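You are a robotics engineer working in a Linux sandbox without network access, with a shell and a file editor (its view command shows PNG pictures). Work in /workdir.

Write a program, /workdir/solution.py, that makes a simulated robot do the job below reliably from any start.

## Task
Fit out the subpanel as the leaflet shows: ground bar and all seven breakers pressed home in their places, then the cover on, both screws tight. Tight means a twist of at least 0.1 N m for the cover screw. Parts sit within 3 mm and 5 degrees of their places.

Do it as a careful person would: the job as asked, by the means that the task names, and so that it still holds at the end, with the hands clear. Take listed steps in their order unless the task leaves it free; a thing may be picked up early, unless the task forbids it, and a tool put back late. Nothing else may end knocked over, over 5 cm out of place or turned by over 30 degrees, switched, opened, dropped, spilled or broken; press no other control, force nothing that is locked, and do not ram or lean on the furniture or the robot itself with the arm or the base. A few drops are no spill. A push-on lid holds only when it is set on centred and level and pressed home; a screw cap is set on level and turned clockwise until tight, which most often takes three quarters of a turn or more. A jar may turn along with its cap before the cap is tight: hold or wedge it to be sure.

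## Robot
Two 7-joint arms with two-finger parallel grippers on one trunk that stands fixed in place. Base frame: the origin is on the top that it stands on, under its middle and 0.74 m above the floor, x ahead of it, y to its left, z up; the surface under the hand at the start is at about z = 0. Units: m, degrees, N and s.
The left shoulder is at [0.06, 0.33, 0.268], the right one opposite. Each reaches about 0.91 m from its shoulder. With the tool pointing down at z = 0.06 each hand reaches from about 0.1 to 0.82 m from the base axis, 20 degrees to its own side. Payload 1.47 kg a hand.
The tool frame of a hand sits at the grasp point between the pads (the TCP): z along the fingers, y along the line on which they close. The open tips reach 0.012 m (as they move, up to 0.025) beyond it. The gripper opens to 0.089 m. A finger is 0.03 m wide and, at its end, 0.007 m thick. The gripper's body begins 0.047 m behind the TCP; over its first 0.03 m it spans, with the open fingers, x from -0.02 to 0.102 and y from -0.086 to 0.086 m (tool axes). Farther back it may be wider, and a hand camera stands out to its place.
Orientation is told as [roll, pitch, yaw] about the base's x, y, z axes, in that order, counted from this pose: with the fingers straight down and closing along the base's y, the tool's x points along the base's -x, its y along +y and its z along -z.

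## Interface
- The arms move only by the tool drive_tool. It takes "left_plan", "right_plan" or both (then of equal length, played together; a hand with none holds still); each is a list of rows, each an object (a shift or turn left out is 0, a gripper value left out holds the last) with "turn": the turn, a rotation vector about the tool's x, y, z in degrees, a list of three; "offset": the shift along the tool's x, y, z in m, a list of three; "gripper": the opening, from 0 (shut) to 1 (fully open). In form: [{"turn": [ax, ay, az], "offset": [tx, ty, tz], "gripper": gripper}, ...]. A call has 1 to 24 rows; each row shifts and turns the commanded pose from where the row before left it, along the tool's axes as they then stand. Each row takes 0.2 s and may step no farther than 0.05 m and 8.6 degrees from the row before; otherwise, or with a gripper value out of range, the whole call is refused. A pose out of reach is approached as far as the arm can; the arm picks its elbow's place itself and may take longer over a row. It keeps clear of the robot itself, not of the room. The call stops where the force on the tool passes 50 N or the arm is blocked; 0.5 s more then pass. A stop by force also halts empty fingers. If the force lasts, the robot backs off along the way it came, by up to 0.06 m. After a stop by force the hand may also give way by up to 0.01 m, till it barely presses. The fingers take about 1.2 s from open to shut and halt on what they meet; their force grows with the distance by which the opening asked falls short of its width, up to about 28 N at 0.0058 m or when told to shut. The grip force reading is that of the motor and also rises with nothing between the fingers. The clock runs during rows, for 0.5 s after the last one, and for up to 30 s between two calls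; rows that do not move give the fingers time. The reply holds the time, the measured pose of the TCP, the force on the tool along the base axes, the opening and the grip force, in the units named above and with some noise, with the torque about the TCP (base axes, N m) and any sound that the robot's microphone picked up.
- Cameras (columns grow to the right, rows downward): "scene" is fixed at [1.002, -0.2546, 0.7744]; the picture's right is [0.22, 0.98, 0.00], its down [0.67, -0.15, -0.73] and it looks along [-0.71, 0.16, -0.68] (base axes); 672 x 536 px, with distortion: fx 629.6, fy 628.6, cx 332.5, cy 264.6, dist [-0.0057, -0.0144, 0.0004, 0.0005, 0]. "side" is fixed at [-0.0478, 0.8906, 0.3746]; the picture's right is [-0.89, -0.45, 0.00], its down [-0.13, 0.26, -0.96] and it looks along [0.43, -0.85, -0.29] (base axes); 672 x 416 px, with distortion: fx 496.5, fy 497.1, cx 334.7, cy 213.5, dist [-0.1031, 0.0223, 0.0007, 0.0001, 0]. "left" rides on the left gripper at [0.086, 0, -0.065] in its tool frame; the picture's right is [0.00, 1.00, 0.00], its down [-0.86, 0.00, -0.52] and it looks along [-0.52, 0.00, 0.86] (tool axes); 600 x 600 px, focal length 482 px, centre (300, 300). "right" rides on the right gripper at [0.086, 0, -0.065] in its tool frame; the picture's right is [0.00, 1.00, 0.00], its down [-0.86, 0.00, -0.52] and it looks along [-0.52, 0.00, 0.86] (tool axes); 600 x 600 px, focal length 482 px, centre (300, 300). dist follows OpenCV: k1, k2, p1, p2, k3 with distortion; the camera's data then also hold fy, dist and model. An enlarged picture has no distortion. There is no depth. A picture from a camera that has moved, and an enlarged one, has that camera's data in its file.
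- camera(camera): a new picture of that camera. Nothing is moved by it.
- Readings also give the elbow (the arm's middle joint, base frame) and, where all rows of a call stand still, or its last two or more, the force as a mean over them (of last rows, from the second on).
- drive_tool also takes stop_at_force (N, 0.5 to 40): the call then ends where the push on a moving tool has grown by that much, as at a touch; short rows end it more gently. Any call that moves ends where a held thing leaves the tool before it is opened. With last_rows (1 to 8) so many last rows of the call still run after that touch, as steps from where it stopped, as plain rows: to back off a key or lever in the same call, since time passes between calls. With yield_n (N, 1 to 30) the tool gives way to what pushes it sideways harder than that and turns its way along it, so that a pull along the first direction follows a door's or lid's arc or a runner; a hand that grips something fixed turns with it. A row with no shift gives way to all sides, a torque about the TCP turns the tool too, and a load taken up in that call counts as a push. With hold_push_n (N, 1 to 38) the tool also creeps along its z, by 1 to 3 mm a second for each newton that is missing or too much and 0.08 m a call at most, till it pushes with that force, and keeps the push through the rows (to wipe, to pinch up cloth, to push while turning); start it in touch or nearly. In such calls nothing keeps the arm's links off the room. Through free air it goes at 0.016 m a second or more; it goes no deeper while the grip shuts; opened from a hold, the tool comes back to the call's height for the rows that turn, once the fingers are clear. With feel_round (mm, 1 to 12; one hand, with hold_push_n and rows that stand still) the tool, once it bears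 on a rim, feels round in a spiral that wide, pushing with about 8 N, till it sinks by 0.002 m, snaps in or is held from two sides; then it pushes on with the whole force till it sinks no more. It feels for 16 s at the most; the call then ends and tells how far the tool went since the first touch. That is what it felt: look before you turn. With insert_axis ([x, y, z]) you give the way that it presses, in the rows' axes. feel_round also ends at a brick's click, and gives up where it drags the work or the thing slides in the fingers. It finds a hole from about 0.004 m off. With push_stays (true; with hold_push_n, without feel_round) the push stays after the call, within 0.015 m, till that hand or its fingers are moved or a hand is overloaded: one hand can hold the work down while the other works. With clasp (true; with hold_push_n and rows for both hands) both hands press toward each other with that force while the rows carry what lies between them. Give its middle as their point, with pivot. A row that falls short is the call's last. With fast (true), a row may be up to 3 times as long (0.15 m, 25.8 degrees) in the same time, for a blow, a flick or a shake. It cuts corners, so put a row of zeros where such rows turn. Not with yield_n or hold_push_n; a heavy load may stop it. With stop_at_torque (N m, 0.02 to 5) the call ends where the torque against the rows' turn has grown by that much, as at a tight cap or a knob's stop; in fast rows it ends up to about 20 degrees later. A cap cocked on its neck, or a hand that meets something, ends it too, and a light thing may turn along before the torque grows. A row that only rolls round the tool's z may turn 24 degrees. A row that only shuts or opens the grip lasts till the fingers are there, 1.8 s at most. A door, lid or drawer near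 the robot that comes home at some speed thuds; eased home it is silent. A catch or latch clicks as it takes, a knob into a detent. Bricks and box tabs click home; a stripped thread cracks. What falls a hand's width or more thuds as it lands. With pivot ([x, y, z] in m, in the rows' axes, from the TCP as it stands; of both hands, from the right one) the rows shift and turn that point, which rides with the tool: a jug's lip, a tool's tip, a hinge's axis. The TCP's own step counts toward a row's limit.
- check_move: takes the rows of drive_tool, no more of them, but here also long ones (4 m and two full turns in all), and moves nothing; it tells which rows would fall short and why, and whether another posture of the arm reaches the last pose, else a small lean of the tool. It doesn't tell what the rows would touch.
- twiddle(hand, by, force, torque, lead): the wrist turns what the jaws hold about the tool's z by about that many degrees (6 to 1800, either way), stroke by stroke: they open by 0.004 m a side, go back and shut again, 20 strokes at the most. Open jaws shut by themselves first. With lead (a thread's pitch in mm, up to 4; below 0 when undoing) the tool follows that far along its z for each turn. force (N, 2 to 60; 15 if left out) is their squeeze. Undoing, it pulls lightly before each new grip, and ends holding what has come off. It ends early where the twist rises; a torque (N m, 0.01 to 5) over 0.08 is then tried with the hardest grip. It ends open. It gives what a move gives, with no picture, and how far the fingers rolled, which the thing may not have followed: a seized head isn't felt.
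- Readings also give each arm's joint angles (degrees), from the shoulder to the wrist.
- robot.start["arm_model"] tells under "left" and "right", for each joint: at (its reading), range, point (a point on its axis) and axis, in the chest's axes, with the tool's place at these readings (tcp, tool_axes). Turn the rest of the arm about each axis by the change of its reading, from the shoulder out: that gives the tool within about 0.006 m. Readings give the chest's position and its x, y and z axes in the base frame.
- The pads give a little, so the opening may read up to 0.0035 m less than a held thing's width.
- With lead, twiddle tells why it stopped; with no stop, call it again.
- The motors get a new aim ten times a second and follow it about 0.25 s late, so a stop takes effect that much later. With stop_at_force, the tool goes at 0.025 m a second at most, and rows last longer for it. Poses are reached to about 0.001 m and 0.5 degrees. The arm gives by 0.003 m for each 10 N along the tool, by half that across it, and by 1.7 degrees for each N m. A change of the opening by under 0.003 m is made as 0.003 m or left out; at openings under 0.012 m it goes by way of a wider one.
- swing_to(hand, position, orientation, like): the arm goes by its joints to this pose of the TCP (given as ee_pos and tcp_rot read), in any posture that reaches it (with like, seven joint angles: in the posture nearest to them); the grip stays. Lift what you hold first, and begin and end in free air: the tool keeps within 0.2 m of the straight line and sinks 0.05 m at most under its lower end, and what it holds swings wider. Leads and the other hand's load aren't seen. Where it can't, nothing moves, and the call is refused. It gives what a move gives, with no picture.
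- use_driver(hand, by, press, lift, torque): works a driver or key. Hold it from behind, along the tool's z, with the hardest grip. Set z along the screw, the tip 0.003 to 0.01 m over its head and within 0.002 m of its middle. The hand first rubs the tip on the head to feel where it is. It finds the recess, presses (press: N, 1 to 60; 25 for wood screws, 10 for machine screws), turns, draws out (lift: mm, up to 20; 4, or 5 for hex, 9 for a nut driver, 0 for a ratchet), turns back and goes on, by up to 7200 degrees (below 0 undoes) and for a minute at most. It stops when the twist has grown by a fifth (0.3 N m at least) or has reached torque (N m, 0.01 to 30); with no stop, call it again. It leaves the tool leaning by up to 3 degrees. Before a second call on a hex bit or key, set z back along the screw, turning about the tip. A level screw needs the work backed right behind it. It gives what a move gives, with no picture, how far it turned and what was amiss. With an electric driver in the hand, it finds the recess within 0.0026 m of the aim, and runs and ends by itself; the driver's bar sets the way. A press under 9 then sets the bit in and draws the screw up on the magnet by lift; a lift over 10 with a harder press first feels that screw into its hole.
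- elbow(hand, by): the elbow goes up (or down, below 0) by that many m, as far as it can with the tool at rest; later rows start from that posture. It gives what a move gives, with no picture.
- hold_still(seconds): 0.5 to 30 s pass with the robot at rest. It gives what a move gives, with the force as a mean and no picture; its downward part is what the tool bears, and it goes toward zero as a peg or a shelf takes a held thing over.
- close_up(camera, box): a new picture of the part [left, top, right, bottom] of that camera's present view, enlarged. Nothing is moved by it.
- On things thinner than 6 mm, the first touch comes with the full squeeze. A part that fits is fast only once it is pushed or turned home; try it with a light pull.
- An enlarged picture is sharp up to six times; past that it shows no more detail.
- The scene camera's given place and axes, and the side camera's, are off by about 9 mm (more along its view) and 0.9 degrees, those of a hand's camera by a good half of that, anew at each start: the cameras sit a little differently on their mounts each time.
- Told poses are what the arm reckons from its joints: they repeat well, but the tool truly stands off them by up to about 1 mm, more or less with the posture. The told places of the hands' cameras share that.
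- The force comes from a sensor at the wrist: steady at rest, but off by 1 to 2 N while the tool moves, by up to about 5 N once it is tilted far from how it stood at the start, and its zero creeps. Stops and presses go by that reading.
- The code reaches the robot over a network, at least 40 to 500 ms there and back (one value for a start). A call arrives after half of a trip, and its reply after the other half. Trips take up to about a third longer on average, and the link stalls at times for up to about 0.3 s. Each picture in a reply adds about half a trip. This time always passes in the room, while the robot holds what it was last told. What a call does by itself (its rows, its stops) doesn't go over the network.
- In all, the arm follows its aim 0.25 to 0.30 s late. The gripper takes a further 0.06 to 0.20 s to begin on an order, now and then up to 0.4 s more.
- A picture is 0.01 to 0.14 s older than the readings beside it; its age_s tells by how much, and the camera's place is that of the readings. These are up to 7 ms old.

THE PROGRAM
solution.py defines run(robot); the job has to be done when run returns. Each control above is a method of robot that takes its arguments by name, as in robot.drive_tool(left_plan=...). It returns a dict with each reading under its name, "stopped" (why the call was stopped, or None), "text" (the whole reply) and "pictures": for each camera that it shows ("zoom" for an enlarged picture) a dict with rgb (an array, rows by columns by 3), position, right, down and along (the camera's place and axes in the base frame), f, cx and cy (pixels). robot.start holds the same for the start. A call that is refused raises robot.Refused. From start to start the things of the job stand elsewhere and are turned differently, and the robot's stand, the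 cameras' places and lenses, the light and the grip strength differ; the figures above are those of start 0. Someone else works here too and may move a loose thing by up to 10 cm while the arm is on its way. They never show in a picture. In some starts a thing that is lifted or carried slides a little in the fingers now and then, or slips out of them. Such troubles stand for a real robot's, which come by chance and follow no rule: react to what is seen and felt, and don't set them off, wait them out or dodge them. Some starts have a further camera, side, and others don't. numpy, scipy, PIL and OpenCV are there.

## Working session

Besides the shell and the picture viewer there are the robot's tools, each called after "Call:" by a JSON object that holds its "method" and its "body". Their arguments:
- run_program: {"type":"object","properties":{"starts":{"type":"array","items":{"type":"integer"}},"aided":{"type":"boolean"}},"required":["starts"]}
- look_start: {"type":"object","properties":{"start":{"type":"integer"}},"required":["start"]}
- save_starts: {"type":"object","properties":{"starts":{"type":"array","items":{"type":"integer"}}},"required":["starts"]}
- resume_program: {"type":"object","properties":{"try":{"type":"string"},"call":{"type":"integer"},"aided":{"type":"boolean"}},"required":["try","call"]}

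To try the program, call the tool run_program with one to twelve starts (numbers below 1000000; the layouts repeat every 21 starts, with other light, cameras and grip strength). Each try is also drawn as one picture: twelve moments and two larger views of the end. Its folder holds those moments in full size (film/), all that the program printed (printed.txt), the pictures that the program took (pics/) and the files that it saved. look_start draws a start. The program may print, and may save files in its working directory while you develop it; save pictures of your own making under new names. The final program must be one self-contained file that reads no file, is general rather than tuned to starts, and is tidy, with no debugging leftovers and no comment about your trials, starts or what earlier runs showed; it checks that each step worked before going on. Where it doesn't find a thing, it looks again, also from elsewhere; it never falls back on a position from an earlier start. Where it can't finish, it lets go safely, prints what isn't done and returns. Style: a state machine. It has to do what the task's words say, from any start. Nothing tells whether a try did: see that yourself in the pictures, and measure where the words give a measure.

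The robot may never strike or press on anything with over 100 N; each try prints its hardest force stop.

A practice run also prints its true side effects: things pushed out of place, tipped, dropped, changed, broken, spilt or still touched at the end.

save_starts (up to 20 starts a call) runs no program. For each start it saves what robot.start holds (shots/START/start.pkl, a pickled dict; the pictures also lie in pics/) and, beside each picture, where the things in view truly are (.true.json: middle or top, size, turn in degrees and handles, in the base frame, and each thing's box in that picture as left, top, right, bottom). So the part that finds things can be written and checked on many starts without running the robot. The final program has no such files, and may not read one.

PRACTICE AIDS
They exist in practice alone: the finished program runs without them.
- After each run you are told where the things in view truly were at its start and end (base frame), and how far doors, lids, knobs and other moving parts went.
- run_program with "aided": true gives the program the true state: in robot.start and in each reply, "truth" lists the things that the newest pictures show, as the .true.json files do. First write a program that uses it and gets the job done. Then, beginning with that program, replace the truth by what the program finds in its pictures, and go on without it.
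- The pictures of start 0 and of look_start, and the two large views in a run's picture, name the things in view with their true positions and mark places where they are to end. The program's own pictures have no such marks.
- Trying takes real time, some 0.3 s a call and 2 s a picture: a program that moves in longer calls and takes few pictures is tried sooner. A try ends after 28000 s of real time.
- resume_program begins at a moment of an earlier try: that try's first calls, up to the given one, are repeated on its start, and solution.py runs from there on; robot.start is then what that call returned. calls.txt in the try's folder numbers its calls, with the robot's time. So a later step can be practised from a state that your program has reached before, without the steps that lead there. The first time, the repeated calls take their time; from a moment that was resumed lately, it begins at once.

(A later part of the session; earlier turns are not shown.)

```bash
cd /workdir; cmp solution.py dev/final_054.py && echo same; ls runs/055_start162; cat runs/055_start162/printed.txt | tail -20
```

```text
same
calls.txt
film
film.png
pics
printed.txt
solution.py
Done: ground bar on its holder.
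Done: red breaker in slots 1 and 2.
Done: yellow breaker in slot 3.
Done: yellow breaker in slot 4.
Done: blue breaker in slot 5.
Done: green breaker in slot 6.
Done: yellow breaker in slot 7.
Done: blue breaker in slot 8.
Done: cover on the box.
Done: near screw in its hole.
Done: far screw in its hole.
Done: near screw tight.
Setback: the screw is tight, but it does not seem to be down.
Done: far screw tight.
Done: screwdriver back in its place.
The subpanel is fitted out.
```

View /workdir/runs/055_start162/film.png

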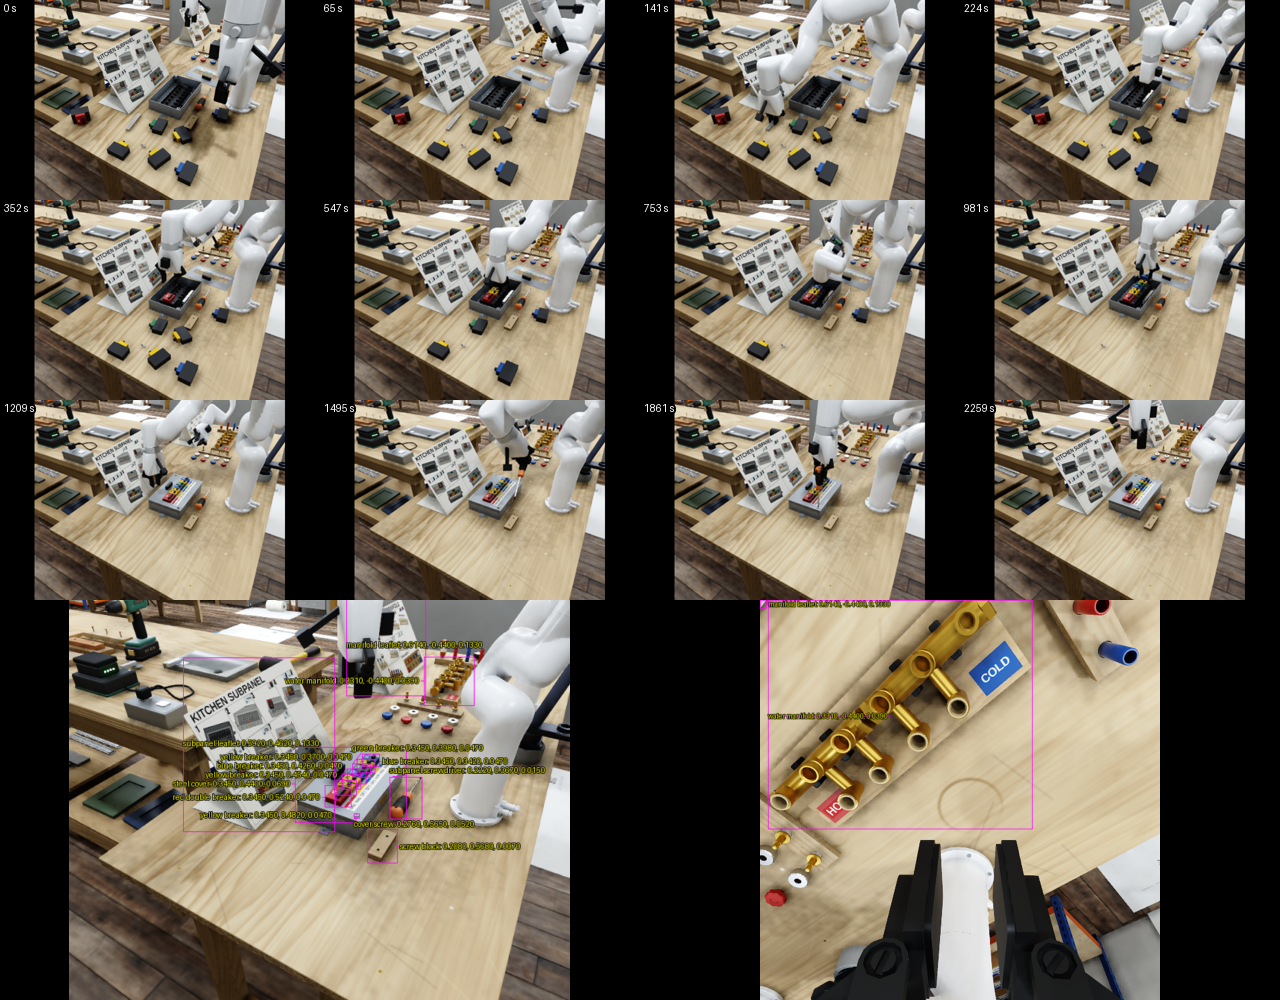

